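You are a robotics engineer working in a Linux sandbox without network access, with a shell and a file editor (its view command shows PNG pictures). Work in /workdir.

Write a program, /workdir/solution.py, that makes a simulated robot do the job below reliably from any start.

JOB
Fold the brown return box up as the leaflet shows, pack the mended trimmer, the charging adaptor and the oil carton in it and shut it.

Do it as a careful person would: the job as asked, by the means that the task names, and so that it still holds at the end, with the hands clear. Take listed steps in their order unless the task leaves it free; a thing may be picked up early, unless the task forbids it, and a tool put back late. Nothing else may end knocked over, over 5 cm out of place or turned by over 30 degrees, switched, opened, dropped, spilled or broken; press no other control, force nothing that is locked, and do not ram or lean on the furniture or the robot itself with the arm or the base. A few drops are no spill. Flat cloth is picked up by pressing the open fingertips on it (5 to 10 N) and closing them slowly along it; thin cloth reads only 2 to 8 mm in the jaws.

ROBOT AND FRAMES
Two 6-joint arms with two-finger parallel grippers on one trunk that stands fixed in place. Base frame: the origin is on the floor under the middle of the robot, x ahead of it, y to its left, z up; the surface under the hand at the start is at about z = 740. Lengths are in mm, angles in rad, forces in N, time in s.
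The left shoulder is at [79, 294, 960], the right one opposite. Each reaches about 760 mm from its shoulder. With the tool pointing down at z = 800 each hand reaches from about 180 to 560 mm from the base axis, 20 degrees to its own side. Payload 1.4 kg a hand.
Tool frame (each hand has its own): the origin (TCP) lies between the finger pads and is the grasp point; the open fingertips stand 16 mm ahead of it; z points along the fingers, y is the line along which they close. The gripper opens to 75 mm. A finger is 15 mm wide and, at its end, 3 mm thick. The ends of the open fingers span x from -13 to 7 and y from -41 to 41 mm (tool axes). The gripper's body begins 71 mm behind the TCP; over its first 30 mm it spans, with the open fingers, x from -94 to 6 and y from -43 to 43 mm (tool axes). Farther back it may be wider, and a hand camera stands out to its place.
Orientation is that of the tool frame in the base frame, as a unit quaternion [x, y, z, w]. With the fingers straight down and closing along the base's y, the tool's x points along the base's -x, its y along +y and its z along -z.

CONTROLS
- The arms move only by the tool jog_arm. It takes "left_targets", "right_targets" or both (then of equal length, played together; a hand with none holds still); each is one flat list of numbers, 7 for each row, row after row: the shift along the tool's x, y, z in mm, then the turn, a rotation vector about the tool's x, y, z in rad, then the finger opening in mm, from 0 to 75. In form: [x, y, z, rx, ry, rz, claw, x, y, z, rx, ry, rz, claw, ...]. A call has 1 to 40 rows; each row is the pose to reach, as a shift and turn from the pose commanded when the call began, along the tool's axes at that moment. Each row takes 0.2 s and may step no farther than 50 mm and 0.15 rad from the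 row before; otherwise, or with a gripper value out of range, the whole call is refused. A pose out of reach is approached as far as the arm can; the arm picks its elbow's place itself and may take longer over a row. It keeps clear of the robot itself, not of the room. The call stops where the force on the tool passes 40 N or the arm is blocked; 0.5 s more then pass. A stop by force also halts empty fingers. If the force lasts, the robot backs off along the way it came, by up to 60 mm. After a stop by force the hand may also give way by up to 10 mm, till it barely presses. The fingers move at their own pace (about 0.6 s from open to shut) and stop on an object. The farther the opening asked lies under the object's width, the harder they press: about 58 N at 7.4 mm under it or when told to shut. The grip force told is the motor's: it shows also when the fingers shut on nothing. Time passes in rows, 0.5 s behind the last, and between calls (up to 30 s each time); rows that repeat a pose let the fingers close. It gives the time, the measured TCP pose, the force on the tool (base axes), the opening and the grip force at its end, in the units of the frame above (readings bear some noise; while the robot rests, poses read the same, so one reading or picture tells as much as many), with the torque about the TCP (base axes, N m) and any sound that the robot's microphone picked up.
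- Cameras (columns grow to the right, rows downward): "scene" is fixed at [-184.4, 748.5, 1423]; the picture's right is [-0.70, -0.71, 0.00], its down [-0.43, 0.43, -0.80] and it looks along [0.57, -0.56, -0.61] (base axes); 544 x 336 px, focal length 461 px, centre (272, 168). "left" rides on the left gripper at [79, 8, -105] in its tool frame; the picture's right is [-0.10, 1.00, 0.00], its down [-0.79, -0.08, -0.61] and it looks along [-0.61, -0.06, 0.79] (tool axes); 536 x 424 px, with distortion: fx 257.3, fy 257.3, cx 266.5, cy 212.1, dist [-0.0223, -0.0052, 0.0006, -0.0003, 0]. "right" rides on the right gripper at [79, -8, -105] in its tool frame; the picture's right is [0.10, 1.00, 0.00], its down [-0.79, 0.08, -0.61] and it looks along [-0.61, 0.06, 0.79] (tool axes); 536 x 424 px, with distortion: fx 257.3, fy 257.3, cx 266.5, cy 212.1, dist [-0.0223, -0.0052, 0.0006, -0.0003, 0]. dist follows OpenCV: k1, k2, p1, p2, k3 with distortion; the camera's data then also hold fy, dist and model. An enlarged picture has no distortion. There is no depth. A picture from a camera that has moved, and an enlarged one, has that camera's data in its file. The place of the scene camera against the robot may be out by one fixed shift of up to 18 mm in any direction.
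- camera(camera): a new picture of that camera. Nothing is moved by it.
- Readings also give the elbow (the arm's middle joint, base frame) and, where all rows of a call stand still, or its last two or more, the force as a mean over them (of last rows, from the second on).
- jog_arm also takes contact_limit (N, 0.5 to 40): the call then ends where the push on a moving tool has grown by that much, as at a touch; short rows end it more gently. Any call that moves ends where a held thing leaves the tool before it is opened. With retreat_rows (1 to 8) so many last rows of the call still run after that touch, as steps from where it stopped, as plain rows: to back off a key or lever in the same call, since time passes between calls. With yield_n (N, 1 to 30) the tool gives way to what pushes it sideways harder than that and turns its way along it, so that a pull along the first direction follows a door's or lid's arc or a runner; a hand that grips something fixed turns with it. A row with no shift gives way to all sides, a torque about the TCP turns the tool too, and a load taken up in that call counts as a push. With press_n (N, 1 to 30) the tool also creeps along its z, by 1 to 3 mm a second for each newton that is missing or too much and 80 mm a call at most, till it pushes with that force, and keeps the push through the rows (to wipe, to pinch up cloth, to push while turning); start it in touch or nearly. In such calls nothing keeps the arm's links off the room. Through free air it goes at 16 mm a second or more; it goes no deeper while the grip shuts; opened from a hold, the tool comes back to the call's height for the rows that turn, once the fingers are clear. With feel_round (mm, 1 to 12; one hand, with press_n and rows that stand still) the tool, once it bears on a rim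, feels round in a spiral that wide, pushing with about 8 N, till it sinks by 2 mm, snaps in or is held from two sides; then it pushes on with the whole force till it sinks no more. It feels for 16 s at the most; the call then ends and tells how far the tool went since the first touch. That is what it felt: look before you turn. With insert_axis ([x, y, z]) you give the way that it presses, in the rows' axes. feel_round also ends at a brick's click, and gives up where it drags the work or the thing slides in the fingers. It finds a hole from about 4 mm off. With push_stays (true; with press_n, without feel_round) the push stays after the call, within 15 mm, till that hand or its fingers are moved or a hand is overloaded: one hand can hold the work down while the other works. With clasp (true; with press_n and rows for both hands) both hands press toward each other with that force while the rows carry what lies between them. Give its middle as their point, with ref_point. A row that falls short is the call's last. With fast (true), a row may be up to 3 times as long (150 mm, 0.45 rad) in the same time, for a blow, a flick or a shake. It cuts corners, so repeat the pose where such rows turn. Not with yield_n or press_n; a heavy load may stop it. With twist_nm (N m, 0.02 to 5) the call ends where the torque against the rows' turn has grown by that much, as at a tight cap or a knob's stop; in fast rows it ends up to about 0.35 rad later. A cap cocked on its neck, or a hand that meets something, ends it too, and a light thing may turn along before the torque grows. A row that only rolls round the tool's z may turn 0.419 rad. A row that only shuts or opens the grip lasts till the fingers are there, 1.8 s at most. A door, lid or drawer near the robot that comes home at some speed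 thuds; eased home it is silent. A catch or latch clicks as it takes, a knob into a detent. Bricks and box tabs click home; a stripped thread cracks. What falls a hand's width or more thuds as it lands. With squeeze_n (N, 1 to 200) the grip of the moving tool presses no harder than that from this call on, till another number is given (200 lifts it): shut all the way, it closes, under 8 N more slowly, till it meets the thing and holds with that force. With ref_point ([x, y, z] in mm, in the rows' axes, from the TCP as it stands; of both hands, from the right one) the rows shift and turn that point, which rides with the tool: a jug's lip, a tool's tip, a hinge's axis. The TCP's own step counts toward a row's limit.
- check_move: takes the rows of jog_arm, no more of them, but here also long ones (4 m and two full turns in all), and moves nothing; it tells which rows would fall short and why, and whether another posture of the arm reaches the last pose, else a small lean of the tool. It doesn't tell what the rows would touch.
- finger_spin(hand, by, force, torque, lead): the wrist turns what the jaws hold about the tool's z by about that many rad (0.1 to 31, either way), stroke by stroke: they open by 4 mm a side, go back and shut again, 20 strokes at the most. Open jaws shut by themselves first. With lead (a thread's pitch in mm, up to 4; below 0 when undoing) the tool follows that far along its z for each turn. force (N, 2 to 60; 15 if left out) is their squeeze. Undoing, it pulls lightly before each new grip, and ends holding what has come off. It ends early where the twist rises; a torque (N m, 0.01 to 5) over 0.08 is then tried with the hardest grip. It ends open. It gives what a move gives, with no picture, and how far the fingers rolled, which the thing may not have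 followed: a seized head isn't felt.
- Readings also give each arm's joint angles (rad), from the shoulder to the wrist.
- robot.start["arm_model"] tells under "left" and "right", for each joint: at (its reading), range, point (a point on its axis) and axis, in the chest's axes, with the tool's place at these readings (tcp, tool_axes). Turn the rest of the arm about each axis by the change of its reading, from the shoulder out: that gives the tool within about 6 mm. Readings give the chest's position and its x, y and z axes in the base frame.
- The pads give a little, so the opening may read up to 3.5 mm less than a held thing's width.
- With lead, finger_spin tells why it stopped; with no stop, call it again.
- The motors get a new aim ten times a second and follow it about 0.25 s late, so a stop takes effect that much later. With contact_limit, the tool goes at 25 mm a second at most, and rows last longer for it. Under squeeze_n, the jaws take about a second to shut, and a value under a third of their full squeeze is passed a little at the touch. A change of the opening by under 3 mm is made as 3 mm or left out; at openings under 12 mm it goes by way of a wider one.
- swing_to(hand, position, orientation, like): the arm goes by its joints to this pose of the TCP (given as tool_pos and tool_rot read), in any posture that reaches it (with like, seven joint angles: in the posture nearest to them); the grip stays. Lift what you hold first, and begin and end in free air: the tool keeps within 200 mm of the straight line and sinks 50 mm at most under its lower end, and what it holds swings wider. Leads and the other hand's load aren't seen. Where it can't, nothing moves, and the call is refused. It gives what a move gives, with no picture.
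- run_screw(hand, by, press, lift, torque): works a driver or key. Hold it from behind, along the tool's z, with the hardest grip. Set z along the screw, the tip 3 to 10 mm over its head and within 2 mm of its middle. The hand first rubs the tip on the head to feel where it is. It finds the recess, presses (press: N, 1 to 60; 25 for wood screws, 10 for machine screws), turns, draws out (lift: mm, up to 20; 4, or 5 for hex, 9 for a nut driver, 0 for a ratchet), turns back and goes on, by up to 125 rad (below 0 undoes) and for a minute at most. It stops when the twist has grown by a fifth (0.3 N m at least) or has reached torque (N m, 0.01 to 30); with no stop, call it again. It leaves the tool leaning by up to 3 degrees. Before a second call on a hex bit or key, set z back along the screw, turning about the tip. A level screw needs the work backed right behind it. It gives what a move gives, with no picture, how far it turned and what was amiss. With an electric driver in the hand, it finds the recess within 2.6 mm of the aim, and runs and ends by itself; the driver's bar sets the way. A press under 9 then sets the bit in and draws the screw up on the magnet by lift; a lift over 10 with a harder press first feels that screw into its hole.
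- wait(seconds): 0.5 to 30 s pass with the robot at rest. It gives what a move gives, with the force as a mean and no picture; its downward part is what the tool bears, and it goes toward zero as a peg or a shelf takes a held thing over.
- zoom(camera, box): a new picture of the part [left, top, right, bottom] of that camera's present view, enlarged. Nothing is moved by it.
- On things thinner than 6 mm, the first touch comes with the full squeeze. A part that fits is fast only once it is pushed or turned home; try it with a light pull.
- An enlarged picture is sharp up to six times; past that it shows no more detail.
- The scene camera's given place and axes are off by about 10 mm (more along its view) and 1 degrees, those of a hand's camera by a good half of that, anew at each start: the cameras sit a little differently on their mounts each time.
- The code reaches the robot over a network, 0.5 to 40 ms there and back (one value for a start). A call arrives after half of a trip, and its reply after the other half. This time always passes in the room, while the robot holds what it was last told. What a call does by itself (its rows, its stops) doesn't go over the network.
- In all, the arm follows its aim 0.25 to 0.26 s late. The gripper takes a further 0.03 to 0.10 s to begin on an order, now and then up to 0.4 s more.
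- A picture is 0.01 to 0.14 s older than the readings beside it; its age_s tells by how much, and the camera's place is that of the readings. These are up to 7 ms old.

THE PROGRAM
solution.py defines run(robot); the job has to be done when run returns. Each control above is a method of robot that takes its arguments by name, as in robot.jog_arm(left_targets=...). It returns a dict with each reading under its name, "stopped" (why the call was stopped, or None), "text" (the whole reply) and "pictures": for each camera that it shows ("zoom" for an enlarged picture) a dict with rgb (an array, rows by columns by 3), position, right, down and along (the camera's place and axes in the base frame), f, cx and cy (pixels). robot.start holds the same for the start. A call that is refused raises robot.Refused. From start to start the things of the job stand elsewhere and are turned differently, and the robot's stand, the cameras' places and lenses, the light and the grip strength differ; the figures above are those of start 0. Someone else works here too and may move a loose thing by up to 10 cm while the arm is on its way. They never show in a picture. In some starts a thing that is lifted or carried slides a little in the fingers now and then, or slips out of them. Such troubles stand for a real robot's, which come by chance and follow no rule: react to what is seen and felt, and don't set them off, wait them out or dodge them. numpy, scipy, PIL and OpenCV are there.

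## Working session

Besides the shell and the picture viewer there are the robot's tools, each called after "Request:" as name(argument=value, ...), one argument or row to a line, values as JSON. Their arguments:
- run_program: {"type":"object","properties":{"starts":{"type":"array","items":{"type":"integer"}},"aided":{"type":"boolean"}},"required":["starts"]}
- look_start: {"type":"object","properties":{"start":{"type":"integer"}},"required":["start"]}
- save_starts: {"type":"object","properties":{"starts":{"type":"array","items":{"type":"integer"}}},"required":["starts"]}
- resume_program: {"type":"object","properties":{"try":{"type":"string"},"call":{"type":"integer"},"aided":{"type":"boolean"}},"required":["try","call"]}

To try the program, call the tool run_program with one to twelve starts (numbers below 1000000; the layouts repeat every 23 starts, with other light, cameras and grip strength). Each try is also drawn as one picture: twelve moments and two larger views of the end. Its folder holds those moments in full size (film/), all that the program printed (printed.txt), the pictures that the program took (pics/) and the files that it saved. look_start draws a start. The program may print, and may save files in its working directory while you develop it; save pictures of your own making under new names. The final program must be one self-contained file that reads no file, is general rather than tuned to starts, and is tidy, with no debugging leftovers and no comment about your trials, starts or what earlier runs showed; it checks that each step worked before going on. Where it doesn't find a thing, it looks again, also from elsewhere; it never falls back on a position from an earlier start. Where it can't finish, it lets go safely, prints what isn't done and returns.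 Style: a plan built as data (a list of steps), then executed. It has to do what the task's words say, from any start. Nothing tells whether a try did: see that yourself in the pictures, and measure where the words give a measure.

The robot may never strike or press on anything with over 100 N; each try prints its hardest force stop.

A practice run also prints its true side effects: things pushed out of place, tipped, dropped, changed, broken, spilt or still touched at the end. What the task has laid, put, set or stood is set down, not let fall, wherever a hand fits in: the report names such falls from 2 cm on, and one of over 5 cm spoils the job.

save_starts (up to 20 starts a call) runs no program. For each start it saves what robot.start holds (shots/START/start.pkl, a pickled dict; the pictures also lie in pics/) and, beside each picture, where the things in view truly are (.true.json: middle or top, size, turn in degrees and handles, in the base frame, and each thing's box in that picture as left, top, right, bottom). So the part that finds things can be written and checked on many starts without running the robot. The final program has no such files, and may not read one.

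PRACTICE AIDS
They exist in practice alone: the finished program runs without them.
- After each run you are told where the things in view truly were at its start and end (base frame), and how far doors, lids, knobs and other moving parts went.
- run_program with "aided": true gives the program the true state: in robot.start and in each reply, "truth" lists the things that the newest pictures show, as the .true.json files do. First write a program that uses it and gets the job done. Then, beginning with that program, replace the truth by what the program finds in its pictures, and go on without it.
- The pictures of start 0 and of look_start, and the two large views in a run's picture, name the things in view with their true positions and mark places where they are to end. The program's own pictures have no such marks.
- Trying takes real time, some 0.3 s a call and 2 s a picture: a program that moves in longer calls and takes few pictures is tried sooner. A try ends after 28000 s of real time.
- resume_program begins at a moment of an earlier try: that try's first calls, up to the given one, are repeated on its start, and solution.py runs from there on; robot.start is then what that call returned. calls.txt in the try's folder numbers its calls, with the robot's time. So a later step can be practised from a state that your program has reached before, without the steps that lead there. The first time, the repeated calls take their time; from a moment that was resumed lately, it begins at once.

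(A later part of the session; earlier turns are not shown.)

```bash
cd /workdir; cat src/f_fold.py
```

```text
SECTION('Creasing a panel')
SOFT,KEEP=10.5,.645
def peak_for(rest):
    """How far a crease has to be bent so that it springs back to this angle."""
    return rest/KEEP+SOFT
Crease=namedtuple('Crease','point out reach spots highest')
CREASES={'far':Crease(101.5*EU,EU,51.5,(0,30,-30,60,-60),94),'near':Crease(-101.5*EU,-EU,51.5,(0,30,-30,60,-60),94),
    'front':Crease(-86.7*EV,-EV,59.,(-15,15,0),60),'inner':Crease(-144.4*EV,-EV,48.8,(0,20,-20),60),'flap':Crease(301*EV,EV,42.3,(0,30,-30,60,-60),90),
    'far wing':Crease(97.5*EU,EU,42.5,(225,205,250),106),'near wing':Crease(-97.5*EU,-EU,42.5,(225,205,250),106)}
def on_crease(crease,along): return crease.point+np.abs(np.cross(UP,crease.out))*along
def pinch_way(crease,grip,roll,width,inset,height=CARD+.4,press=None):
    """The jaws across a crease, the inner fingertip inset from it, the tool rolled in."""
    along,side,tilt,_=grip; R=frame(crease.out*sin(roll)-UP*cos(roll),side*crease.out)@ry(-tilt); at=(lowest(tilt),-side*width/2,16)
    return Way(placed(on_crease(crease,along)-crease.out*inset+UP*height,R,at),width,None if press is None else -UP*press,at)
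def plan_pinch(cell,name):
    crease=CREASES[name]; options=[]
    for hand,along,side,tilt,most in product(HANDS,crease.spots,(1,-1),(0,12,-12,24,-24,34,-34),(44,35,28)):
        grip=(along,side,tilt,most); press=press_force(most)
        poses=[(most,4,0,3,press),(most,crease.reach,-4,3,press),(-2.5,crease.reach+15,9,3,17),(-2.5,75,15,75)]+[(30,40,48,3,13),(0,75,40,3,13)]*(name not in ('front','inner','flap'))
        brink=xf(cell.box(),on_crease(crease,along)+crease.out*(crease.reach+6))[0]-cell.table_edge
        cost=abs(tilt)*.4+crease.spots.index(along)*.5+(44-most)*.9+max(21-brink,0)*2.5
        options.append(Option(hand,[pinch_way(crease,grip,*p) for p in poses],cost,grip))
    return [cell.choose(options,skip=family(name))]
class Pinch:
    """One hand astride a crease whose inner panel lies on the table."""
    def __init__(self,cell,name):
        self.cell,self.name,self.crease=cell,name,CREASES[name]; choice,=arrange(cell,lambda cell:plan_pinch(cell,name))
        self.option,self.spare=choice.work,choice.spare; self.hand,self.grip=choice.work.hand,choice.work.grip; self.tilt,self.most=self.grip[2:]
        cell.travel({self.hand:self.way(0,75,15,75),OTHER[self.hand]:choice.helper.ways[0]})
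        if self.angle(): self.measure(self.angle()-30,self.angle()+40,self.angle())
        else: cell.locate(self.hand)
    def way(self,*arguments,**options): return pinch_way(self.crease,self.grip,*arguments,**options)
    def angle(self): return self.cell.angles[self.name]
    def measure(self,low,high,expected):
        """Measures the fold from a side on which the panel is not seen edge-on."""
        self.cell.go(self.hand,self.way(0,75,80 if 50<expected<92 else 10,78),rest=1); self.cell.locate(self.hand,{self.name:(max(low,-2),min(high,self.crease.highest))})
    def has_room(self): return self.cell.rate(self.option,self.cell.obstacles(family(self.name))).room>min(self.spare-3,-3)
    def dip(self,width,more=0.):
        """The roll at which the outer fingertip is on the table while the inner one is on the card."""
        return -(np.degrees(CARD/width)+more)/cos(self.tilt)
    def press(self,roll,most=17.): return press_force(np.degrees(np.arccos(cos(roll)*cos(self.tilt*.8))),most)
    def land(self,width,inset,dip,press=17.):
        cell,hand=self.cell,self.hand; span=self.crease.reach*cos(self.angle())+17; wide=np.clip(inset+span,width,75); clear=min(inset-14*(self.name=='front'),wide-span)
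        cell.go(hand,self.way(dip,wide,clear,68),rest=1); cell.go(hand,self.way(dip,wide,clear,14),rest=1); before=cell.box(); cell.look(hand)
        if not near(before,cell.box(),14,5): raise Trouble('the box has moved')
        offset=cell.settle(hand,self.way(dip,width,inset,11),axes=(1,1,0))
        cell.move(hand,self.way(dip,width,inset).moved(offset),self.way(dip,width,inset,press=press).moved(offset),step=8,rest=1)
    def take_edge(self):
        """Pinches the flat panel between its crease and its edge. Returns how far past the crease the inner fingertip stands."""
        cell,hand,reach=self.cell,self.hand,self.crease.reach
        for more in (.4,-.5,1.5,2.8):
            dip=self.dip(reach,more); self.land(reach+15,9,self.dip(reach+15,more),12)
            cell.move(hand,self.way(dip,reach+7,8,press=12),self.way(dip,reach-1.5,0,press=12),rest=4,squeeze_n=18)
            pressed=self.way(dip,reach-1,0,press=self.press(0,23)); cell.move(hand,pressed.opened(reach-1.5),rest=1); cell.move(hand,pressed.opened(reach-8),rest=4,squeeze_n=12)
            if cell.width(hand)>reach-4.5: return max(reach-.5-cell.width(hand),0)
            cell.move(hand,self.way(0,reach-6,0,press=6).opened(reach-4),self.way(0,reach-6,0,14),self.way(0,reach+15,9,20),step=14)
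        raise Trouble('the %s panel slips from the fingers'%self.name)
    def take_raised(self,inset):
        """Pinches a panel that stands up a little; if it slides into the jaws, they clamp it. Returns the inset."""
        cell,hand=self.cell,self.hand; span=self.crease.reach*cos(self.angle())+inset; self.land(span+12,inset+1.5,self.dip(span))
        cell.move(hand,self.way(self.dip(span),span-1,inset,press=17).opened(0),rest=7,squeeze_n=11)
        if cell.width(hand)>=span-8 or self.angle()<=25: return inset
        cell.move(hand,self.way(0,CARD,1.3,press=8).opened(0),rest=7,squeeze_n=55); return 1.3
    def roll_up(self,deeper=0.):
        """Bends the panel up by rolling the hand over the crease, the inner fingertip set deeper in if asked."""
        cell,hand=self.cell,self.hand; start=self.angle(); rolls=np.arange(self.most,0,-2.5)[::-1]
        if start<9: out,inset,jaws,most=self.take_edge(),0.,self.crease.reach-10,23
        else: out,inset,jaws,most=0.,self.take_raised(np.interp(start,(12,32),(-1,1.5))+deeper),0.,17
        width=cell.width(hand)
        def roll(rolls,**options):
            ways=[self.way(r,width,inset-out*cos(r),CARD+.4+out*sin(r),self.press(r,most)*(1 if width>8 else .5)).opened(jaws) for r in rolls]
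            return cell.move(hand,*ways,swivel=4.6,slips=0,**options) and cell.width(hand)>jaws+1
        if roll(rolls[rolls<24]) and roll(rolls[rolls>=24],squeeze_n=10) if start<9 else roll(rolls): cell.wait(3)
        width=cell.width(hand); wide=min(max(self.crease.reach+10,width+8),75); inset=max(inset,0)
        back=[self.way(self.most*(1-k),width+4+k*(wide-width-4),inset,press=8) for k in np.linspace(0,1,8)]
        if cell.reply['stopped'] or not cell.move(hand,*back,self.way(0,wide,inset,9),step=14,swivel=7): cell.back_off(hand)
        cell.go(hand,self.way(0,75,10,72)); self.measure(start-8,start+55,start*1.9+3)
    def over(self,angle,inset):
        """The outer fingertip on the panel at this angle, the inner one holding the blank down."""
        most=min(self.most,38.); r=inset*(.62 if most>33 else .53)
        if angle<=92+most:
            roll=np.interp(angle,(85,85+most),(0,most)); width=inset*cos(roll)+self.crease.reach*cos(angle-roll)+CARD/2
        else:
            roll=min(np.degrees(np.arctan2(r*sin(angle)-CARD/2*(cos(angle)+1),inset+r*cos(angle)+CARD/2*sin(angle))),most)
            width=(inset*sin(angle)+CARD/2*(1+cos(angle)))/sin(angle-roll)
        return self.way(roll,min(width,75),inset,press=.9*self.press(roll,15))
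    def press_over(self,peak):
        """Bends a standing panel over by shutting the jaws on it. False if they could not span it for the whole bend."""
        cell,hand,reach,start=self.cell,self.hand,self.crease.reach,self.angle(); inset=min(reach+7,69-max(reach*cos(start),0))
        ways=[self.over(angle,inset) for angle in np.arange(peak if inset>=reach else min(peak,132),start-4,-4.)[::-1]]; self.land(75,inset,self.dip(75))
        if cell.move(hand,*ways,step=7,swivel=4.6,rest=2,squeeze_n=25): cell.wait(4)
        if cell.reply['stopped'] or not cell.move(hand,*ways[::-1],self.way(0,75,inset,8),step=9,swivel=5.7): cell.back_off(hand)
        cell.go(hand,self.way(0,75,inset,68)); self.measure(15,start+55,KEEP*(peak-SOFT)-6); return inset>=reach
def fold_up(cell,name,least,wanted=0.,peak=0.):
    """Creases a panel till it stands at the wanted angle or, if none is given, at the least."""
    pinch=None; weak=stalls=0
    for _ in range(12):
        if not (pinch and pinch.has_room()): pinch=Pinch(cell,name)
        before=pinch.angle()
        if before>=max(wanted-3,least) or weak>=2: break
        if before<min(50,least) or not wanted:
            pinch.roll_up(2.5*(max(stalls-1,0)%3)); stalls+=pinch.angle()<before+4
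        else:
            if pinch.press_over(peak): peak=min(peak+max(wanted-pinch.angle(),0)/KEEP*.8,173)
            weak+=pinch.angle()<before+2
    if cell.angles[name]<least: raise Trouble('the %s panel does not stay up'%name)
def fold_sides(cell):
    """Stands both sides up, first the one that is easier to reach."""
    for name in sorted(('far','near'),key=lambda name:-merit(attempt(plan_pinch,cell,name))):
        if cell.angles[name]<78: fold_up(cell,name,68,83,148)
def fold_wing(cell,wing): fold_up(cell,wing,84,92,168)
SECTION('The ears')
def finger_edges(sign):
    d=np.arange(0,46,3.); return np.concatenate([np.c_[x+0*d,sign*y+0*d,-d] for x in (7,-4-.75*d) for y in (0,3+.15*d)])
def ear_way(ear,grip,angle,radius=44.):
    """The inner finger behind the ear at this angle, the outer one backing the side wall."""
    side,tilt,roll,lean=grip; su,sv=np.sign(PANELS[ear].outline.mean(0)); eu,ev=su*EU,sv*EV; R=frame(eu*sin(roll)-UP*cos(roll),side*eu)@ry(tilt)
    radial,normal=ev*cos(angle)-eu*sin(angle),eu*cos(angle)+ev*sin(angle); back=101.5+CARD/2+np.interp(angle,(100,125),(lean+8,2)); width=30.
    for _ in range(3):
        z=19-width/2*sin(roll)
        inner,outer=[p[p[:,2]+at<max(47,at+4)] for p,at in ((finger_edges(-side)@R.T,z),(finger_edges(side)@R.T,z+width*sin(roll)))]
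        lead=inner[(inner@(normal+ev*(angle<20))).argmin()]
        tip=eu*(101.5+np.interp(angle,(0,35,60,100),(lean,-6,-6,0)))+ev*83.2+radial*(radius-lead@radial)+normal*(CARD/2-(inner@normal).min())+UP*z
        width=float(np.clip((back-(outer@eu).min()-tip@eu)/cos(roll),0,75))
    at=(0,-side*width/2,16); force=-np.interp(angle,(0,15,145),(0,44,158))/radius*normal*[np.interp(angle,(100,125),(1,0)),1,1]
    return Way(placed(tip,R,at),width,force,at)
def plan_ear(cell,ear):
    wall=PANELS[ear].parent; su,sv=np.sign(PANELS[ear].outline.mean(0)); options=[]
    for hand,side,tilt,roll in product(HANDS,(1,-1),(0,12,-12,24,-24,34,-34),(0,10,-10,20)):
        grip=(side,tilt,roll,48*cos(cell.angles[wall])); ways=[ear_way(ear,grip,angle) for angle in (-14,80,145)]
        edges=finger_edges(1)@ways[0].T[:3,:3].T; ahead=-sv*edges[:,1]; slant=ahead[edges[:,2]<25].max()-ahead[::16].max()
        options.append(Option(hand,ways+[ways[0].raised(55)],slant*1.2+abs(tilt)*.04+abs(roll)*.7,grip))
    spots=[(u,v) for v in ((-30,-115,-165) if sv>0 else (30,115,190,-165)) for u in (0,-su*40)]
    return [cell.choose(options,holds(spots),skip=(ear,wall))]
def fold_ear(cell,ear,wanted=86.):
    """Turns an ear in while the other hand holds the blank down."""
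    if cell.angles[ear]>wanted-7: return
    (work,helper,_),=arrange(cell,lambda cell:plan_ear(cell,ear)); hand,grip=work.hand,work.grip; hold,above=helper.ways
    out=np.sign(PANELS[ear].outline.mean(0))[0]*EU; peak=peak_for(wanted); planned=cell.box(); radius=44.
    def released(way): return Way(shifted(way.T,out*(6-(75-way.width)/2)),75)
    cell.travel({hand:released(work.ways[2]).raised(60),helper.hand:above}); cell.locate(helper.hand)
    if not near(planned,cell.box(),20,6): raise Trouble('the box has moved')
    hold_down(cell,helper.hand,hold); cell.locate(hand)
    for _ in range(3):
        start=cell.angles[ear]-14; first=ear_way(ear,grip,start,radius).raised(0); cell.go(hand,first.raised(55),rest=1)
        cell.move(hand,first.moved(cell.settle(hand,first.raised(40),2)),step=15); ways=[ear_way(ear,grip,angle,radius) for angle in np.arange(peak,start,-9)[::-1]]
        if not cell.move(hand,*ways,step=10,rest=22,squeeze_n=60): raise Trouble('the hand is blocked at the %s'%ear)
        wide=released(ways[-1]); cell.move(hand,wide,step=5,rest=2); cell.go(hand,wide.raised(60),step=20,rest=1); cell.locate(hand,{ear:(-6,120)})
        if cell.angles[ear]<55:
            cell.angles[ear]=wanted; cell.locate(hand,{PANELS[ear].parent:(52,94),ear:(-6,120)})
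        if cell.angles[ear]>wanted-7: break
        if cell.angles[ear]>55: peak=min(peak+(wanted-cell.angles[ear])/KEEP*.8,168)
        else: radius-=8
    let_up(cell,helper.hand,hold)
    if cell.angles[ear]<wanted-12: raise Trouble('the %s does not stay in'%ear)
SECTION('The front wall')
WEDGE=np.array([(x,k*np.interp(d,(0,28,42),(3,7.5,13.2)),16-d) for d in range(0,31) for x in (7,-4-.75*d) for k in (1,-1)])
HEM=('front','top','inner','near front ear','far front ear')
FLOOR=[(0,25),(0,45),(-30,35),(30,35),(0,60)]
def towards(degrees): return np.array([cos(degrees),sin(degrees)])
def sweep_ways(grip,start,peak=158.):
    """The shut fingers carry the inner wall's edge up, then push its face over."""
    along,R=grip; crease=CREASES['inner']; plane=np.array([crease.out,UP]); P=WEDGE@R.T@plane.T; low=(P[:4,1]+.05*P[:4,0]).argmin(); P=P-P[low]
    def hinge(d): return 57.7*towards(np.interp(d,(14,40,85,115,145),(0,6,8,8,0)))+[-57.7,CARD/2]
    def corner(d): return hinge(d)+crease.reach*towards(d)+CARD/2*towards(d-90)
    def way(p,force=None): return Way(placed(on_crease(crease,along)+p@plane,R,WEDGE[low]),0.,None if force is None else force@plane,WEDGE[low])
    def tip(d):
        normal=towards(d-90); p=corner(d)-[sunk[:,0].min(),depth]
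        return p if depth<4 or d<60 or ((p+P[:4]-hinge(d))@normal).min()>CARD/2 else corner(d)-depth*towards(d)-sunk[(sunk@normal).argmin()]
    depth=min(corner(start)[1],13.); sunk=P[P[:,1]<depth+1.4]; clear=np.array([max(corner(start)[0]-P[:56,0].min(),tip(start)[0])+7,tip(start)[1]])
    ways=[way(np.array([clear[0],max(60,corner(start)[1]+25)])),way(clear+[0,7]),way(clear,np.array([0,-2.*(depth<4)]))]
    for d in np.linspace(start,peak,int((peak-start)/13)+2):
        squeeze=5 if depth<4 else np.interp(d,(40,80),(3,0)); ways.append(way(tip(d),towards(d+90)*np.interp(d-start,(0,15,120),(-1.5*(depth<4),1,3))-towards(d)*squeeze))
    return ways
def plan_sweep(cell):
    options=[]
    for hand,along,yaw,lean,tilt in product(HANDS,(0,20,-20),(90,-90,0,45,-45),(0,10,-10,18),(0,14,-14,28,-28)):
        grip=(along,rx(lean)@ry(-tilt)@rz(yaw-90)@DOWN); ways=sweep_ways(grip,15)
        options.append(Option(hand,[ways[i] for i in (3,-1,len(ways)//2+1,0)],abs(tilt)*.15+abs(lean-10)*.2+(yaw%90)*.1+abs(along)*.05,grip))
    return [cell.choose(options,holds(FLOOR),skip=('inner',))]
def crease_inner_wall(cell):
    """Creases the inner wall square to the front wall while that still lies flat."""
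    if cell.angles['inner']>=83: return
    if cell.angles['inner']<10.5: arrange(cell,lambda cell:plan_wall(cell.supposing(place_of(cell.box()),inner=90)),0,WALL_PLACE); fold_up(cell,'inner',10.5)
    (work,helper,_),=arrange(cell,plan_sweep); hand=work.hand; hold,above=helper.ways; start=cell.angles['inner']; over=work.ways[-1].raised(20).opened(75)
    cell.travel({hand:over,helper.hand:above}); cell.locate(helper.hand); hold_down(cell,helper.hand,hold); cell.locate(hand,{'inner':(start-6,start+6)})
    for peak in (158,168):
        ways=sweep_ways(work.grip,cell.angles['inner'],peak); cell.go(hand,ways[0],rest=2,squeeze_n=55)
        cell.follow(hand,ways[2:],cell.follow(hand,ways[1:2],within=1.5),step=10); cell.wait(4); free=ways[-1].raised(0)
        cell.move(hand,free.moved([0,-15,25]),free.moved([0,-45,55]),over.opened(0),step=15); cell.go(hand,over,rest=3); cell.locate(hand,{'inner':(0,110)})
        if cell.angles['inner']>=83: break
    let_up(cell,helper.hand,hold)
    if cell.angles['inner']<76: raise Trouble('the inner wall does not stay up')
def astride(grip,point,lean,width=0.,finger=1):
    """The jaws across the front wall, the rear (1) or front (-1) fingertip at (v, z), the tool leaning to the front."""
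    u,side,tilt=grip; R=frame(EV*sin(lean)-UP*cos(lean),side*EV)@ry(-tilt); at=(lowest(tilt),finger*side*width/2,16)
    return Way(placed([u,*point],R,at),width,None,at)
def rim_point(front,top): return 51*towards(180-front)+6.7*towards(180-front-top)+[-86.7,CARD/2]
def scoop_ways(grip,start,lean=42.):
    """The front finger gets under the front wall and stands it up, the rear one passing over the inner wall."""
    def tip(front):
        face=max(front,90-lean); depth=np.interp(front,(25,62),(12,24))
        return np.maximum(rim_point(front,0)-depth*towards(180-face)+CARD/2*towards(270-face),[-999,3])
    first=np.maximum(tip(start)+[-13,-4],[-999,3]); points=[first+65*towards(90+lean/2),first]+[tip(front) for front in np.linspace(start,82,int((82-start)/15)+2)]
    return [astride(grip,point,lean,75,-1) for point in points]+[astride(grip,tip(84),lean-2,62,-1)]
def roll_ways(grip):
    """The rear finger rolls the inner wall down over the ears, the front one backing the front wall."""
    ways=[]
    for d in range(0,76,15):
        p=rim_point(90,np.interp(d,(0,75),(8,30)))+41*towards(-d)+CARD/2*towards(90-d); roll=np.interp(d,(0,30,60,75),(31,14,3,0))
        ways.append(astride(grip,p,roll,(p[0]+88.5)/cos(roll)).pushing(np.interp(d,(0,45),(0,1))*np.array([0,1.,-6])))
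    return ways
def pinch_rim(grip): return astride(grip,(-78.5,20),0,10.)
def rim_way(grip,height,press=None):
    """The shut fingertips on the rim of the double wall."""
    u,yaw,lean=grip; return Way(placed([u,-80.5,height],ry(lean)@rz(yaw)@DOWN),0.,None if press is None else -UP*press)
def plan_wall(cell):
    strokes,rims=[],[]
    for u,tilt in product((-55,-45,-35),(12,18,24,29,34)):
        grip=(u,1,tilt); ways=scoop_ways(grip,max(cell.angles['front'],22)); pressed=[way.pushing(np.array([0,4.,-10])) for way in roll_ways(grip)[2::3]]
        strokes.append(Option('right',ways[:2]+ways[-1:]+pressed,abs(tilt-24)*.2+abs(u+55)*.05,grip))
    for u,yaw,lean in product((60,80),range(-165,181,15),(0,10)):
        grip=(u,yaw,lean); rims.append(Option('left',[rim_way(grip,50,32),rim_way(grip,62),rim_way(grip,120).opened(75)],lean*.3+2*abs(cos(yaw)),grip))
    ratings=cell.ranked(strokes,cell.obstacles(HEM),24); ends=[r.option._replace(ways=[r.option.ways[-1].pushing(None),pinch_rim(r.option.grip)],cost=r.option.cost+max(8-r.room,0)) for r in ratings]
    lock=cell.choose(ends,rims,HEM,HEM); stroke=[r.option for r in ratings if r.option.grip==lock.work.grip]
    firm=[o._replace(cost=o.cost*.6+abs(o.grip[2])*.1) for o in holds(FLOOR+[(0,75),(30,60)],24,yaws=range(-165,181,15))]
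    return [cell.choose(stroke,firm,skip=HEM),lock._replace(work=stroke[0])]
def roll_wall(cell,hand,grip):
    """Stands the front wall up and rolls the inner wall down, ending with the double wall in the jaws."""
    scoop,roll,last=scoop_ways(grip,cell.angles['front']),roll_ways(grip),pinch_rim(grip); cell.go(hand,scoop[0])
    push=cell.follow(hand,[scoop[1].moved([0,-6,16])],within=1.5,step=15); cell.angles['front']=max(cell.angles['front'],50); cell.unsure=set(HEM[:3])
    push=cell.follow(hand,scoop[1:]+roll[:1],push,most=8,within=4,step=10,swivel=4.6,squeeze_n=55)
    push=cell.follow(hand,roll[1:],push,most=20,within=7,step=10,swivel=4.6)+roll[-1].force; cell.move(hand,last.opened(3).pushing(push*.5),rest=5)
    if not (6<cell.width(hand)<13 and cell.lag(hand,last)[2]>-20): raise Trouble('the inner wall does not roll down')
    cell.move(hand,last.opened(14.5).pushing(capped(push*(.5,0,.5),7)),rest=2); cell.follow(hand,[last,last],push*(.2,0,.2),most=8)
    cell.move(hand,last.moved(-cell.lag(hand,last)*(1,1,0)).pushing(-2*UP),rest=1)
def find_rim(cell,hand,grip,before):
    """Finds the box after it has been let go but for the double wall, which the other hand holds."""
    def tip(): return cell.here(OTHER[hand]).point()
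    cell.travel({hand:rim_way(grip,120).opened(75)}); cell.tracker.move_box(cell.box()@pose([tip()[0]-before[0],tip()[1]+80.5,0]),3,1)
    felt=copy.deepcopy(cell.tracker); cell.look(hand)
    if abs(tip()[1]+80.5)>9: cell.tracker=felt
def press_tabs(cell,hand,grip):
    """Presses on the rim till both tabs click. If the fingertips slide off it, they try again more to the other side."""
    aside=0.; cell.go(hand,rim_way(grip,100),rest=2,squeeze_n=55)
    for spare in (4,-8,0):
        above=rim_way(grip,66).moved(aside*EV); push=cell.follow(hand,[above],within=1.)*(1,1,0)
        for force in (6,12,17,22,26,29,32,35):
            way=rim_way(grip,57.5-force*.12,force).moved(aside*EV); cell.move(hand,way.pushing(way.force+push),step=5,rest=6); lag=cell.lag(hand,way)
            if cell.clicks>=2 or lag[2]>22: break
        cell.move(hand,above.moved(-lag*(1,1,0)).raised(-4),step=8)
        if cell.clicks>=2: break
        aside+=5*np.sign(lag[1]) if lag[2]>22 else spare
    cell.go(hand,rim_way(grip,120).opened(75),rim_way(grip,150).opened(75).moved(70*EV))
def lock_front_wall(cell):
    """Stands the front wall up, rolls the inner wall down over the ears and presses its tabs home."""
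    if cell.angles['top']>=70: return
    (work,helper,_),lock=arrange(cell,plan_wall,-3,WALL_PLACE); hand,other,grip,rim=work.hand,helper.hand,work.grip,lock.helper.grip; hold,above=helper.ways
    cell.travel({hand:scoop_ways(grip,22)[0].raised(20),other:above}); cell.locate(other); hold_down(cell,other,hold)
    cell.locate(hand,{'front':(4,90),'inner':(60,120)})
    if cell.angles['front']<78: cell.clicks=0
    roll_wall(cell,hand,grip); pinched=cell.here(hand).point(); loose=dict(cell.angles)
    cell.angles.update(front=90,top=56,inner=121,near=88,far=88,**dict.fromkeys(HEM[3:],90)); cell.unsure=set()
    try:
        let_up(cell,other,hold); find_rim(cell,other,rim,pinched); press_tabs(cell,other,rim)
        wide=pinch_rim(grip).opened(30); cell.move(hand,wide,rest=2); cell.go(hand,wide.raised(80))
    finally:
        if cell.clicks>=2: cell.angles.update(front=90,top=78,inner=102,near=89,far=89)
        else: cell.angles,cell.unsure=loose,set(HEM[:3])
    cell.overlook(other,{'front':(30,94)})
    if cell.clicks<2 or cell.angles['front']<72:
        cell.angles['top']=10; raise Trouble('the tabs have not clicked home')
    cell.angles['front']=90
```

```bash
cd /workdir; cat src/c_cell.py
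```

```text
SECTION('Moving and looking')
TIP=(1.5,0,16)
class Way(namedtuple('Way','T width force at',defaults=(None,TIP))):
    """A waypoint in the box frame: the tool's pose, the opening, and the force that a point of the tool exerts."""
    def moved(self,d): return self._replace(T=shifted(self.T,d))
    def raised(self,height): return self.moved(UP*height).pushing(None)
    def pushing(self,force): return self._replace(force=force)
    def opened(self,width): return self._replace(width=width)
    def point(self): return xf(self.T,self.at)
def placed(point,R,at=TIP): return pose(point-R@np.asarray(at,float),R)
def lowest(tilt):
    """The x of the fingertip's corner that is lowest when the tool is tilted."""
    return 1.5 if tilt==0 else 7 if tilt>0 else -4
Option=namedtuple('Option','hand ways cost grip')
Choice=namedtuple('Choice','work helper spare')
Rating=namedtuple('Rating','room caps option')
PARK={'left':[pose([290,400,930],rz(15)@DOWN),pose([200,520,960],rz(50)@DOWN)],'right':[pose([300,-290,930],DOWN),pose([240,-400,960],rz(-30)@DOWN)]}
SEARCHES=(None,(25,5,range(-8,9,2)),(130,10,range(-24,25,4)),(240,12,range(-44,45,4)))
class Cell:
    """The robot, and what it knows of the box and of the things round it."""
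    def __init__(self,robot):
        self.robot=robot; self.reply=robot.start; self.tracker=Tracker(); self.mounts={}; self.casts={}; self.views={}; self.clicks=0; self.unsure=set()
        self.commanded={hand:self.reading(hand) for hand in HANDS}; self.opening={hand:75. for hand in HANDS}
        self.angles=dict.fromkeys(NAMES[1:],0.); self.items={}; self.packed={}; self.leaflet=np.zeros((0,3)); self.table_edge=0.; self.table=np.zeros((len(TABLE_X),len(TABLE_Y)),bool)
    def reading(self,hand): return pose(self.reply[hand+'_tool_pos'],Rotation.from_quat(self.reply[hand+'_tool_rot']).as_matrix())
    def box(self): return self.tracker.box()
    def true(self,hand): return self.tracker.true(hand,self.reading(hand))
    def width(self,hand): return self.reply[hand+'_width']
    def here(self,hand): return Way(inv(self.box())@self.true(hand),self.opening[hand])
    def is_low(self,hand): return self.true(hand)[2,3]<TABLE+85
    def is_crowded(self): return 'would meet' in self.reply['text']
    def has_slipped(self): return 'left the tool' in (self.reply['stopped'] or '')
    def lag(self,hand,way): return way.point()-xf(inv(self.box())@self.true(hand),way.at)
    def strain(self,hand,way,lag):
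        """The force that holds the soft arm back by this lag."""
        R=self.box()[:3,:3]; return R.T@np.linalg.solve(compliance(hand,self.reading(hand),way.at)+.3*np.eye(3),R@lag)
    def wait(self,seconds): self.reply=self.robot.wait(seconds=seconds)
    def command(self,hand,way):
        T=self.tracker.reading(hand,self.box()@way.T)
        return T if way.force is None else loaded(hand,T,self.box()[:3,:3]@way.force,way.at)
    def rows(self,goals,step,swivel,rest):
        """Cuts lists of (pose, opening) for each hand into rows that are short enough and equal in number."""
        rows={hand:[] for hand in goals}; last=dict(self.commanded)
        for targets in zip(*goals.values()):
            d=np.array([twist(inv(last[hand])@T) for hand,(T,_) in zip(goals,targets)])
            count=int(max(np.linalg.norm(d[:,:3],axis=1).max()/step,np.linalg.norm(d[:,3:],axis=1).max()/swivel))+1
            for hand,(T,width) in zip(goals,targets):
                rows[hand]+=[(between(last[hand],T,(i+1)/count),width) for i in range(count)]; last[hand]=T
        return {hand:r+r[-1:]*rest for hand,r in rows.items()}
    def jog(self,rows,**options):
        """Sends one call and keeps track of where it leaves the commands. False if it ended early."""
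        targets={}
        for hand in rows:
            steps=[(twist(inv(self.commanded[hand])@T),width) for T,width in rows[hand]]
            targets[hand+'_targets']=[float(x) for d,width in steps for x in (*d[:3],*np.radians(d[3:]),np.clip(width,0,75))]
        try: self.reply=self.robot.jog_arm(**targets,**options)
        except self.robot.Refused as refusal: raise Trouble(refusal) from refusal
        self.clicks+=self.reply['text'].count('click'); short=re.search(r'\(row (\d+):.*?short by ([\d.]+)',self.reply['text'])
        for hand in rows:
            poses=[self.commanded[hand]]+[T for T,_ in rows[hand]]; self.commanded[hand],self.opening[hand]=rows[hand][-1]
            if short:
                a,b=poses[int(short[1])-1:][:2]; length=np.linalg.norm((b-a)[:3,3])+1e-6
                self.commanded[hand]=between(a,b,max(1-float(short[2])/length,0)) if length<16 else self.reading(hand)
        if self.reply['stopped']: self.commanded={hand:self.reading(hand) for hand in HANDS}
        return not (short or self.reply['stopped'])
    def play(self,goals,step=40.,swivel=8.,rest=0,slips=8,**options):
        """Plays lists of (pose, opening) for each hand together. False if the robot stopped short.

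        A stop because card shifts in the jaws is no reason to end: both hands then take their commands up again.
        """
        rows=self.rows(goals,step,swivel,rest); total=len(next(iter(rows.values())))
        still={hand:[(self.commanded[hand],self.opening[hand])]*total for hand in HANDS}
        for first in range(0,total,40):
            if self.jog({hand:r[first:first+40] for hand,r in rows.items()},**options): continue
            if not (self.has_slipped() and slips): return False
            done=min(first+int(re.search(r'\d+|$',self.reply['stopped'])[0] or 1),total)-1
            return self.play({hand:r[done:] for hand,r in {**still,**rows}.items()},step=step,swivel=swivel,slips=slips-1,**options)
        return True
    def move(self,hand,*ways,**options): return self.play({hand:[(self.command(hand,way),way.width) for way in ways]},**options)
    def go(self,hand,*ways,**options):
        """Moves an empty hand through the ways, and insists on getting there."""
        for way in ways:
            if not (self.move(hand,way,**options) or self.move(hand,way,**options) or np.linalg.norm(self.lag(hand,way))<15): raise Trouble('the %s hand is held up'%hand)
    def settle(self,hand,way,within=1.,axes=(1,1,1)):
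        """Moves there and takes out the arm's lag. Returns the offset that this takes."""
        offset=np.zeros(3); self.go(hand,way,rest=1)
        for _ in range(3):
            lag=self.lag(hand,way)*axes
            if np.linalg.norm(lag)<within: break
            offset+=lag; self.move(hand,way.moved(offset),rest=1)
        return offset
    def follow(self,hand,ways,push=(0,0,0),most=11.,within=3.5,**options):
        """Leads the soft arm through the ways, pushing harder where it lags. Returns the last push."""
        push=np.array(push,float)
        for way in ways:
            for _ in range(3):
                moved=self.move(hand,way.pushing(push+(0 if way.force is None else way.force)),rest=1,**options)
                if not (moved or self.has_slipped()): raise Trouble('the %s hand is blocked'%hand)
                lag=self.lag(hand,way); size=np.linalg.norm(lag)+1e-9
                push=capped(push+self.strain(hand,way,lag)*max(0,1-1/size),most)
                if size<within: break
        return push
    def back_off(self,hand,lift=60):
        T=self.reading(hand); width=min(self.width(hand)+20,75)
        for goal in (T,shifted(T,UP*lift/3),shifted(T,UP*lift)): self.play({hand:[(goal,width)]},step=20,rest=1)
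    def give_room(self,hand):
        """Shifts a hand a little, the way that gains the most room between the arms."""
        other=self.true(OTHER[hand]); theirs=capsules(posture(OTHER[hand],other),other,75); points=self.obstacles()
        def room(d):
            spare,caps=self.room(hand,shifted(self.true(hand),d),self.width(hand),points); return 2*min(spare,5)+arm_gap(caps,theirs)
        shifts=[45*unit(d) for d in lattice((-1,0,1),(-1,0,1),(0,1)) if d.any()]
        for d in sorted(shifts,key=room)[:-4:-1]:
            if self.play({hand:[(shifted(self.reading(hand),d),self.opening[hand])]},step=15,rest=1): return
    def things(self,skip=()):
        items={**self.items,**{name:self.box()@T for name,T in self.packed.items()}}
        return np.concatenate([self.leaflet]+[item_points(name,T) for name,T in items.items() if name not in skip])
    def obstacles(self,skip=()): return np.r_[xf(self.box(),card_points(self.angles,skip)),self.things(skip)]
    def room(self,hand,T,width,points):
        """The least room that an arm has to spare at T, in mm, and its capsules."""
        arm=posture(hand,T); caps=capsules(arm,T,width); joints=joint_room(arm.joints-self.tracker.joint_error(hand)); limit=min(3*joints,arm.reach)
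        if limit<0: return limit-20,caps
        body=np.r_[hand_bulk(T,width),caps]; high=np.r_[body[:4],caps[4:]]; floor=(np.minimum(high[:,2],high[:,5])-high[:,6]).min()-TABLE
        tips=[x-self.table_edge-8 for x,_,z in xf(T,[(0,-width/2,16),(0,width/2,16)]) if z<TABLE+7]
        return min(3*joints-15,arm.reach-8,trunk_gap(caps)-12,floor-6,point_gap(body,points)-6,*tips),caps
    def rate(self,option,points):
        box=self.box(); room,swept=99.,[]
        for way in option.ways:
            T=box@way.T; spare,caps=self.room(option.hand,T,way.width,points); room=min(room,spare); swept.append(caps)
            if room<-15: break
            if way.force is not None:
                T=loaded(option.hand,T,box[:3,:3]@way.force,way.at); arm=posture(option.hand,T); swept.append(capsules(arm,T,way.width))
                room=min(room,3*min(joint_room(arm.joints-self.tracker.joint_error(option.hand)),arm.reach)-9,trunk_gap(swept[-1])-12)
        return Rating(min(room,25),np.array(swept),option)
    def ranked(self,options,points,keep=12):
        """The ratings of the best options, by spare room less cost."""
        best=[]
        for option in sorted(options,key=lambda o:o.cost):
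            if len(best)>=keep and 25-option.cost<=best[keep-1].room-best[keep-1].option.cost: break
            rating=self.rate(option,points)
            if rating.room>-8: best=sorted(best+[rating],key=lambda r:r.option.cost-r.room)
        return best[:keep]
    def parking(self,hand): return Way(inv(self.box())@PARK[hand][0],75)
    def parked(self): return [Option(hand,[Way(inv(self.box())@T,75)],2.*i,None) for hand in HANDS for i,T in enumerate(PARK[hand])]
    def choose(self,work,helpers=None,skip=(),helper_skip=()):
        """The best pair of an option for the working hand and one for the other hand, which is parked if it has no task."""
        groups=[work] if helpers is None else [[o for o in work if o.hand==hand] for hand in HANDS]; points=self.obstacles(skip); best,choice=-np.inf,None
        ratings=[rating for group in groups for rating in self.ranked(group,points)]; helpers=self.parked() if helpers is None else helpers; points=self.obstacles(helper_skip)
        partners={hand:self.ranked([o for o in helpers if o.hand!=hand],points,60) for hand in {r.option.hand for r in ratings}}
        for a in ratings:
            for b in partners[a.option.hand]:
                cost=a.option.cost+b.option.cost
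                if min(a.room,b.room)-cost>best:
                    room=min(a.room,b.room,arm_gap(a.caps[:,None],b.caps[None])-10)
                    if room>-8 and room-cost>best: best,choice=room-cost,Choice(a.option,b.option,room)
        if choice is None: raise Trouble('the arms do not reach there')
        return choice
    def route(self,ways):
        """The poses that take the hands through free air to their ways, by the first route that has room."""
        points=self.obstacles(); start=dict(self.commanded); goal={**start,**{hand:self.command(hand,way) for hand,way in ways.items()}}; best=(-np.inf,None)
        routes=[[goal]]+[[{**start,hand:goal[hand]},goal] for hand in ways]+[[{**start,hand:T},{**goal,hand:T},goal] for hand in ways for T in PARK[hand]]
        for lift,route in product((0,50,110),routes):
            path={hand:[start[hand]] for hand in HANDS}
            for a,b in zip([start]+route,route):
                turns={hand:(posture(hand,b[hand]).joints-posture(hand,a[hand]).joints)*JOINT_SIGN for hand in HANDS}; count=int(np.abs(list(turns.values())).max()/6)+4
                for hand,t in product(HANDS,np.arange(1,count+1)/count):
                    T=bend(hand,a[hand],turns[hand]*t) if t<1 else b[hand]; height=a[hand][2,3]*(1-t)+b[hand][2,3]*t+lift*(a[hand] is not b[hand])*min(1,4*t,4*(1-t))
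                    path[hand].append(shifted(T,UP*max(height-T[2,3],0)))
            rooms=[]
            for poses in zip(*path.values()):
                (left,caps),(right,other_caps)=[self.room(hand,T,75 if hand in ways else self.opening[hand],points) for hand,T in zip(HANDS,poses)]; rooms.append((left,right,arm_gap(caps,other_caps)-16))
            rooms=np.array(rooms); spare=(rooms-np.minimum(np.minimum(rooms[0],rooms[-1])-3,10)).min()
            if spare>best[0]: best=(spare,path)
            if spare>=0: break
        if best[0]<-18: raise Trouble('there is no free way for the arms')
        return best[1]
    def travel(self,ways,step=45.):
        """Takes the hands to their ways. Where the arms come too close, they give each other room first."""
        for hand in ways:
            if not self.is_low(hand) and np.linalg.norm((self.commanded[hand]-self.reading(hand))[:3,3])>35: self.commanded[hand]=self.reading(hand)
        for _ in range(3):
            path=self.route(ways)
            if self.play({hand:[(T,way.width) for T in path[hand][1:]] for hand,way in ways.items()},step=step,rest=1): return
            if all(np.linalg.norm(self.lag(hand,way))<20 for hand,way in ways.items()): return
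            if not self.is_crowded(): break
            for hand in ways: self.give_room(hand)
        raise Trouble('an arm was stopped on its way')
    def camera(self,hand): return self.true(hand)@self.mounts.get(hand,MOUNT[hand])
    def view(self,hand):
        """A new picture from a hand, with what the robot hides masked."""
        view=View(self.robot.camera(camera=hand)['pictures'][hand],self.casts.get(hand)); self.tracker.fade(hand,self.reading(hand))
        if hand not in self.mounts and self.width(hand)>72:
            mount,share=fit_mount(view,MOUNT[hand])
            if share>.85: self.mounts[hand]=mount
        T=inv(self.camera(hand)); other=self.true(OTHER[hand]); width=self.width(OTHER[hand]); cube=lattice(*[(-.8,.8)]*3)
        links=[np.r_[c[:3]+cube*c[6],c[3:6]+cube*c[6]] for c in capsules(posture(OTHER[hand],other),other,width)[6:]]+[xf(other,hull) for hull in hand_hulls(width)]
        view.mask=view.fill([xf(T@self.true(hand),hull) for hull in hand_hulls(self.width(hand))],5)|view.fill([xf(T,link) for link in links],10)
        self.views[hand]=view; return view
    def sight(self,hand,angles,names=NAMES,free=(),search=None,widest=30):
        """Fits the box to a hand's last picture, after a coarse search if asked. Returns the tracker as it would be then."""
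        view=self.views[hand]; tracker=copy.deepcopy(self.tracker); arm=hand,self.reading(hand),self.mounts.get(hand,MOUNT[hand])
        if search:
            span,step,yaws=search; moved=tracker.box()@search_box(view,inv(tracker.box())@self.camera(hand),angles,names,span,step,yaws,.15)
            tracker.move_box(moved,step,step/3)
        camera,J,prior=tracker.predict(*arm); radius=np.clip(2.6*np.sqrt(np.trace(prior[:3,:3])),6,widest)
        sighting=fit_box(view,camera,prior,angles,[r for r in (30,22,16,10,6,3,2.5) if r<=radius],names,free); tracker.update(J,prior,sighting)
        return tracker,sighting
    def look(self,hand,folds=None,far=False,held=False):
        """Finds the box, and measures the folds {name: (low, high)}, in a new picture. False if the picture does not fit."""
        folds=folds or {}; self.view(hand); self.tracker.loosen(2,.5); unknown={n for name in folds for n in family(name)}; names=[n for n in NAMES if n not in unknown|self.unsure]
        best=None
        for search in SEARCHES[:1 if held else 4 if far else 3]:
            tracker,sighting=self.sight(hand,self.angles,names,search=search)
            if best is None or sighting.good*sighting.share>1.15*best[1].good*best[1].share: best=tracker,sighting
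            if best[1].good>=40 and best[1].share>(.75 if far or best[1].good<90 else .62): break
        tracker,sighting=best
        if sighting.good<25 or sighting.share<.5: return False
        self.casts.setdefault(hand,self.views[hand].cast); self.tracker=tracker; camera=inv(self.box())@self.camera(hand)
        for name in list(folds)*min(len(folds),2): self.angles[name]=scan_fold(self.views[hand],camera,self.angles,name,*folds[name])
        if folds: self.angles=self.sight(hand,self.angles,free=list(folds),widest=3)[1].angles
        return True
    def viewpoints(self,hand,target,height=130):
        """Options for a hand to look at a point of the box frame from above."""
        options=[]
        for yaw,tilt,rise in product(range(-180,180,30),(0,15,30),(0,60)):
            R=rz(yaw)@DOWN@ry(-tilt); aim=unit(R@MOUNT[hand][:3,:3]@[0,-.3,1]); eye=target+aim*(height+rise+110)/aim[2]
            if xf(self.box(),target+(eye-target)*(DECK[2]-TABLE)/eye[2])[0]>DECK[0]+20: options.append(Option(hand,[Way(placed(eye,R,MOUNT[hand][:3,3]),75)],tilt*.4+rise*.05+abs(yaw)*.03,(yaw,tilt,rise)))
        return options
    def overlook(self,hand,folds=None):
        """Parks the other hand and looks at the box from high above it, from several sides if need be."""
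        for rating in self.ranked(self.viewpoints(hand,40*EV,170),self.obstacles())[:9:4]:
            self.travel({hand:rating.option.ways[0],OTHER[hand]:self.parking(OTHER[hand])})
            if self.look(hand,folds,far=True): return
        raise Trouble('the box is not to be seen')
    def locate(self,hand,folds=None):
        """Looks for the box from where the hand is and, failing that, from higher up. A box that is held stays put."""
        if self.look(hand,folds): return
        starts={h:self.here(h) for h in HANDS}
        if not self.is_low(OTHER[hand]):
            self.overlook(hand,folds); self.travel(starts); return
        self.move(hand,starts[hand].raised(50),rest=1); seen=self.look(hand,folds); self.go(hand,starts[hand])
        if folds and not seen: raise Trouble('the box is not to be seen')
    def bears(self,points):
        """Which points of the base frame lie where the table top has been seen."""
        i,j=[np.clip(np.searchsorted(axis,points[...,k]),0,len(axis)-1) for k,axis in enumerate((TABLE_X,TABLE_Y))]; return self.table[i,j]
    def before_leaflet(self,points):
        """How far points of the base frame lie in front of the plane of the leaflet."""
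        start,top,end=self.leaflet[[0,15,-16]]; return (points-start)@unit(np.cross(top-start,end-start))
    def spot(self,view,camera,name):
        """A thing's pose in a picture, and the quality of the fit."""
        return find_item(view,camera,name,lambda point:self.bears(point) and self.before_leaflet(np.r_[point,TABLE])>-10)
    def supposing(self,place,**angles):
        """A copy to plan with, in which the box lies elsewhere or is folded otherwise."""
        other=copy.copy(self); other.tracker=copy.deepcopy(self.tracker); other.tracker.x[:3]=place; other.angles={**self.angles,**angles}
        return other
```

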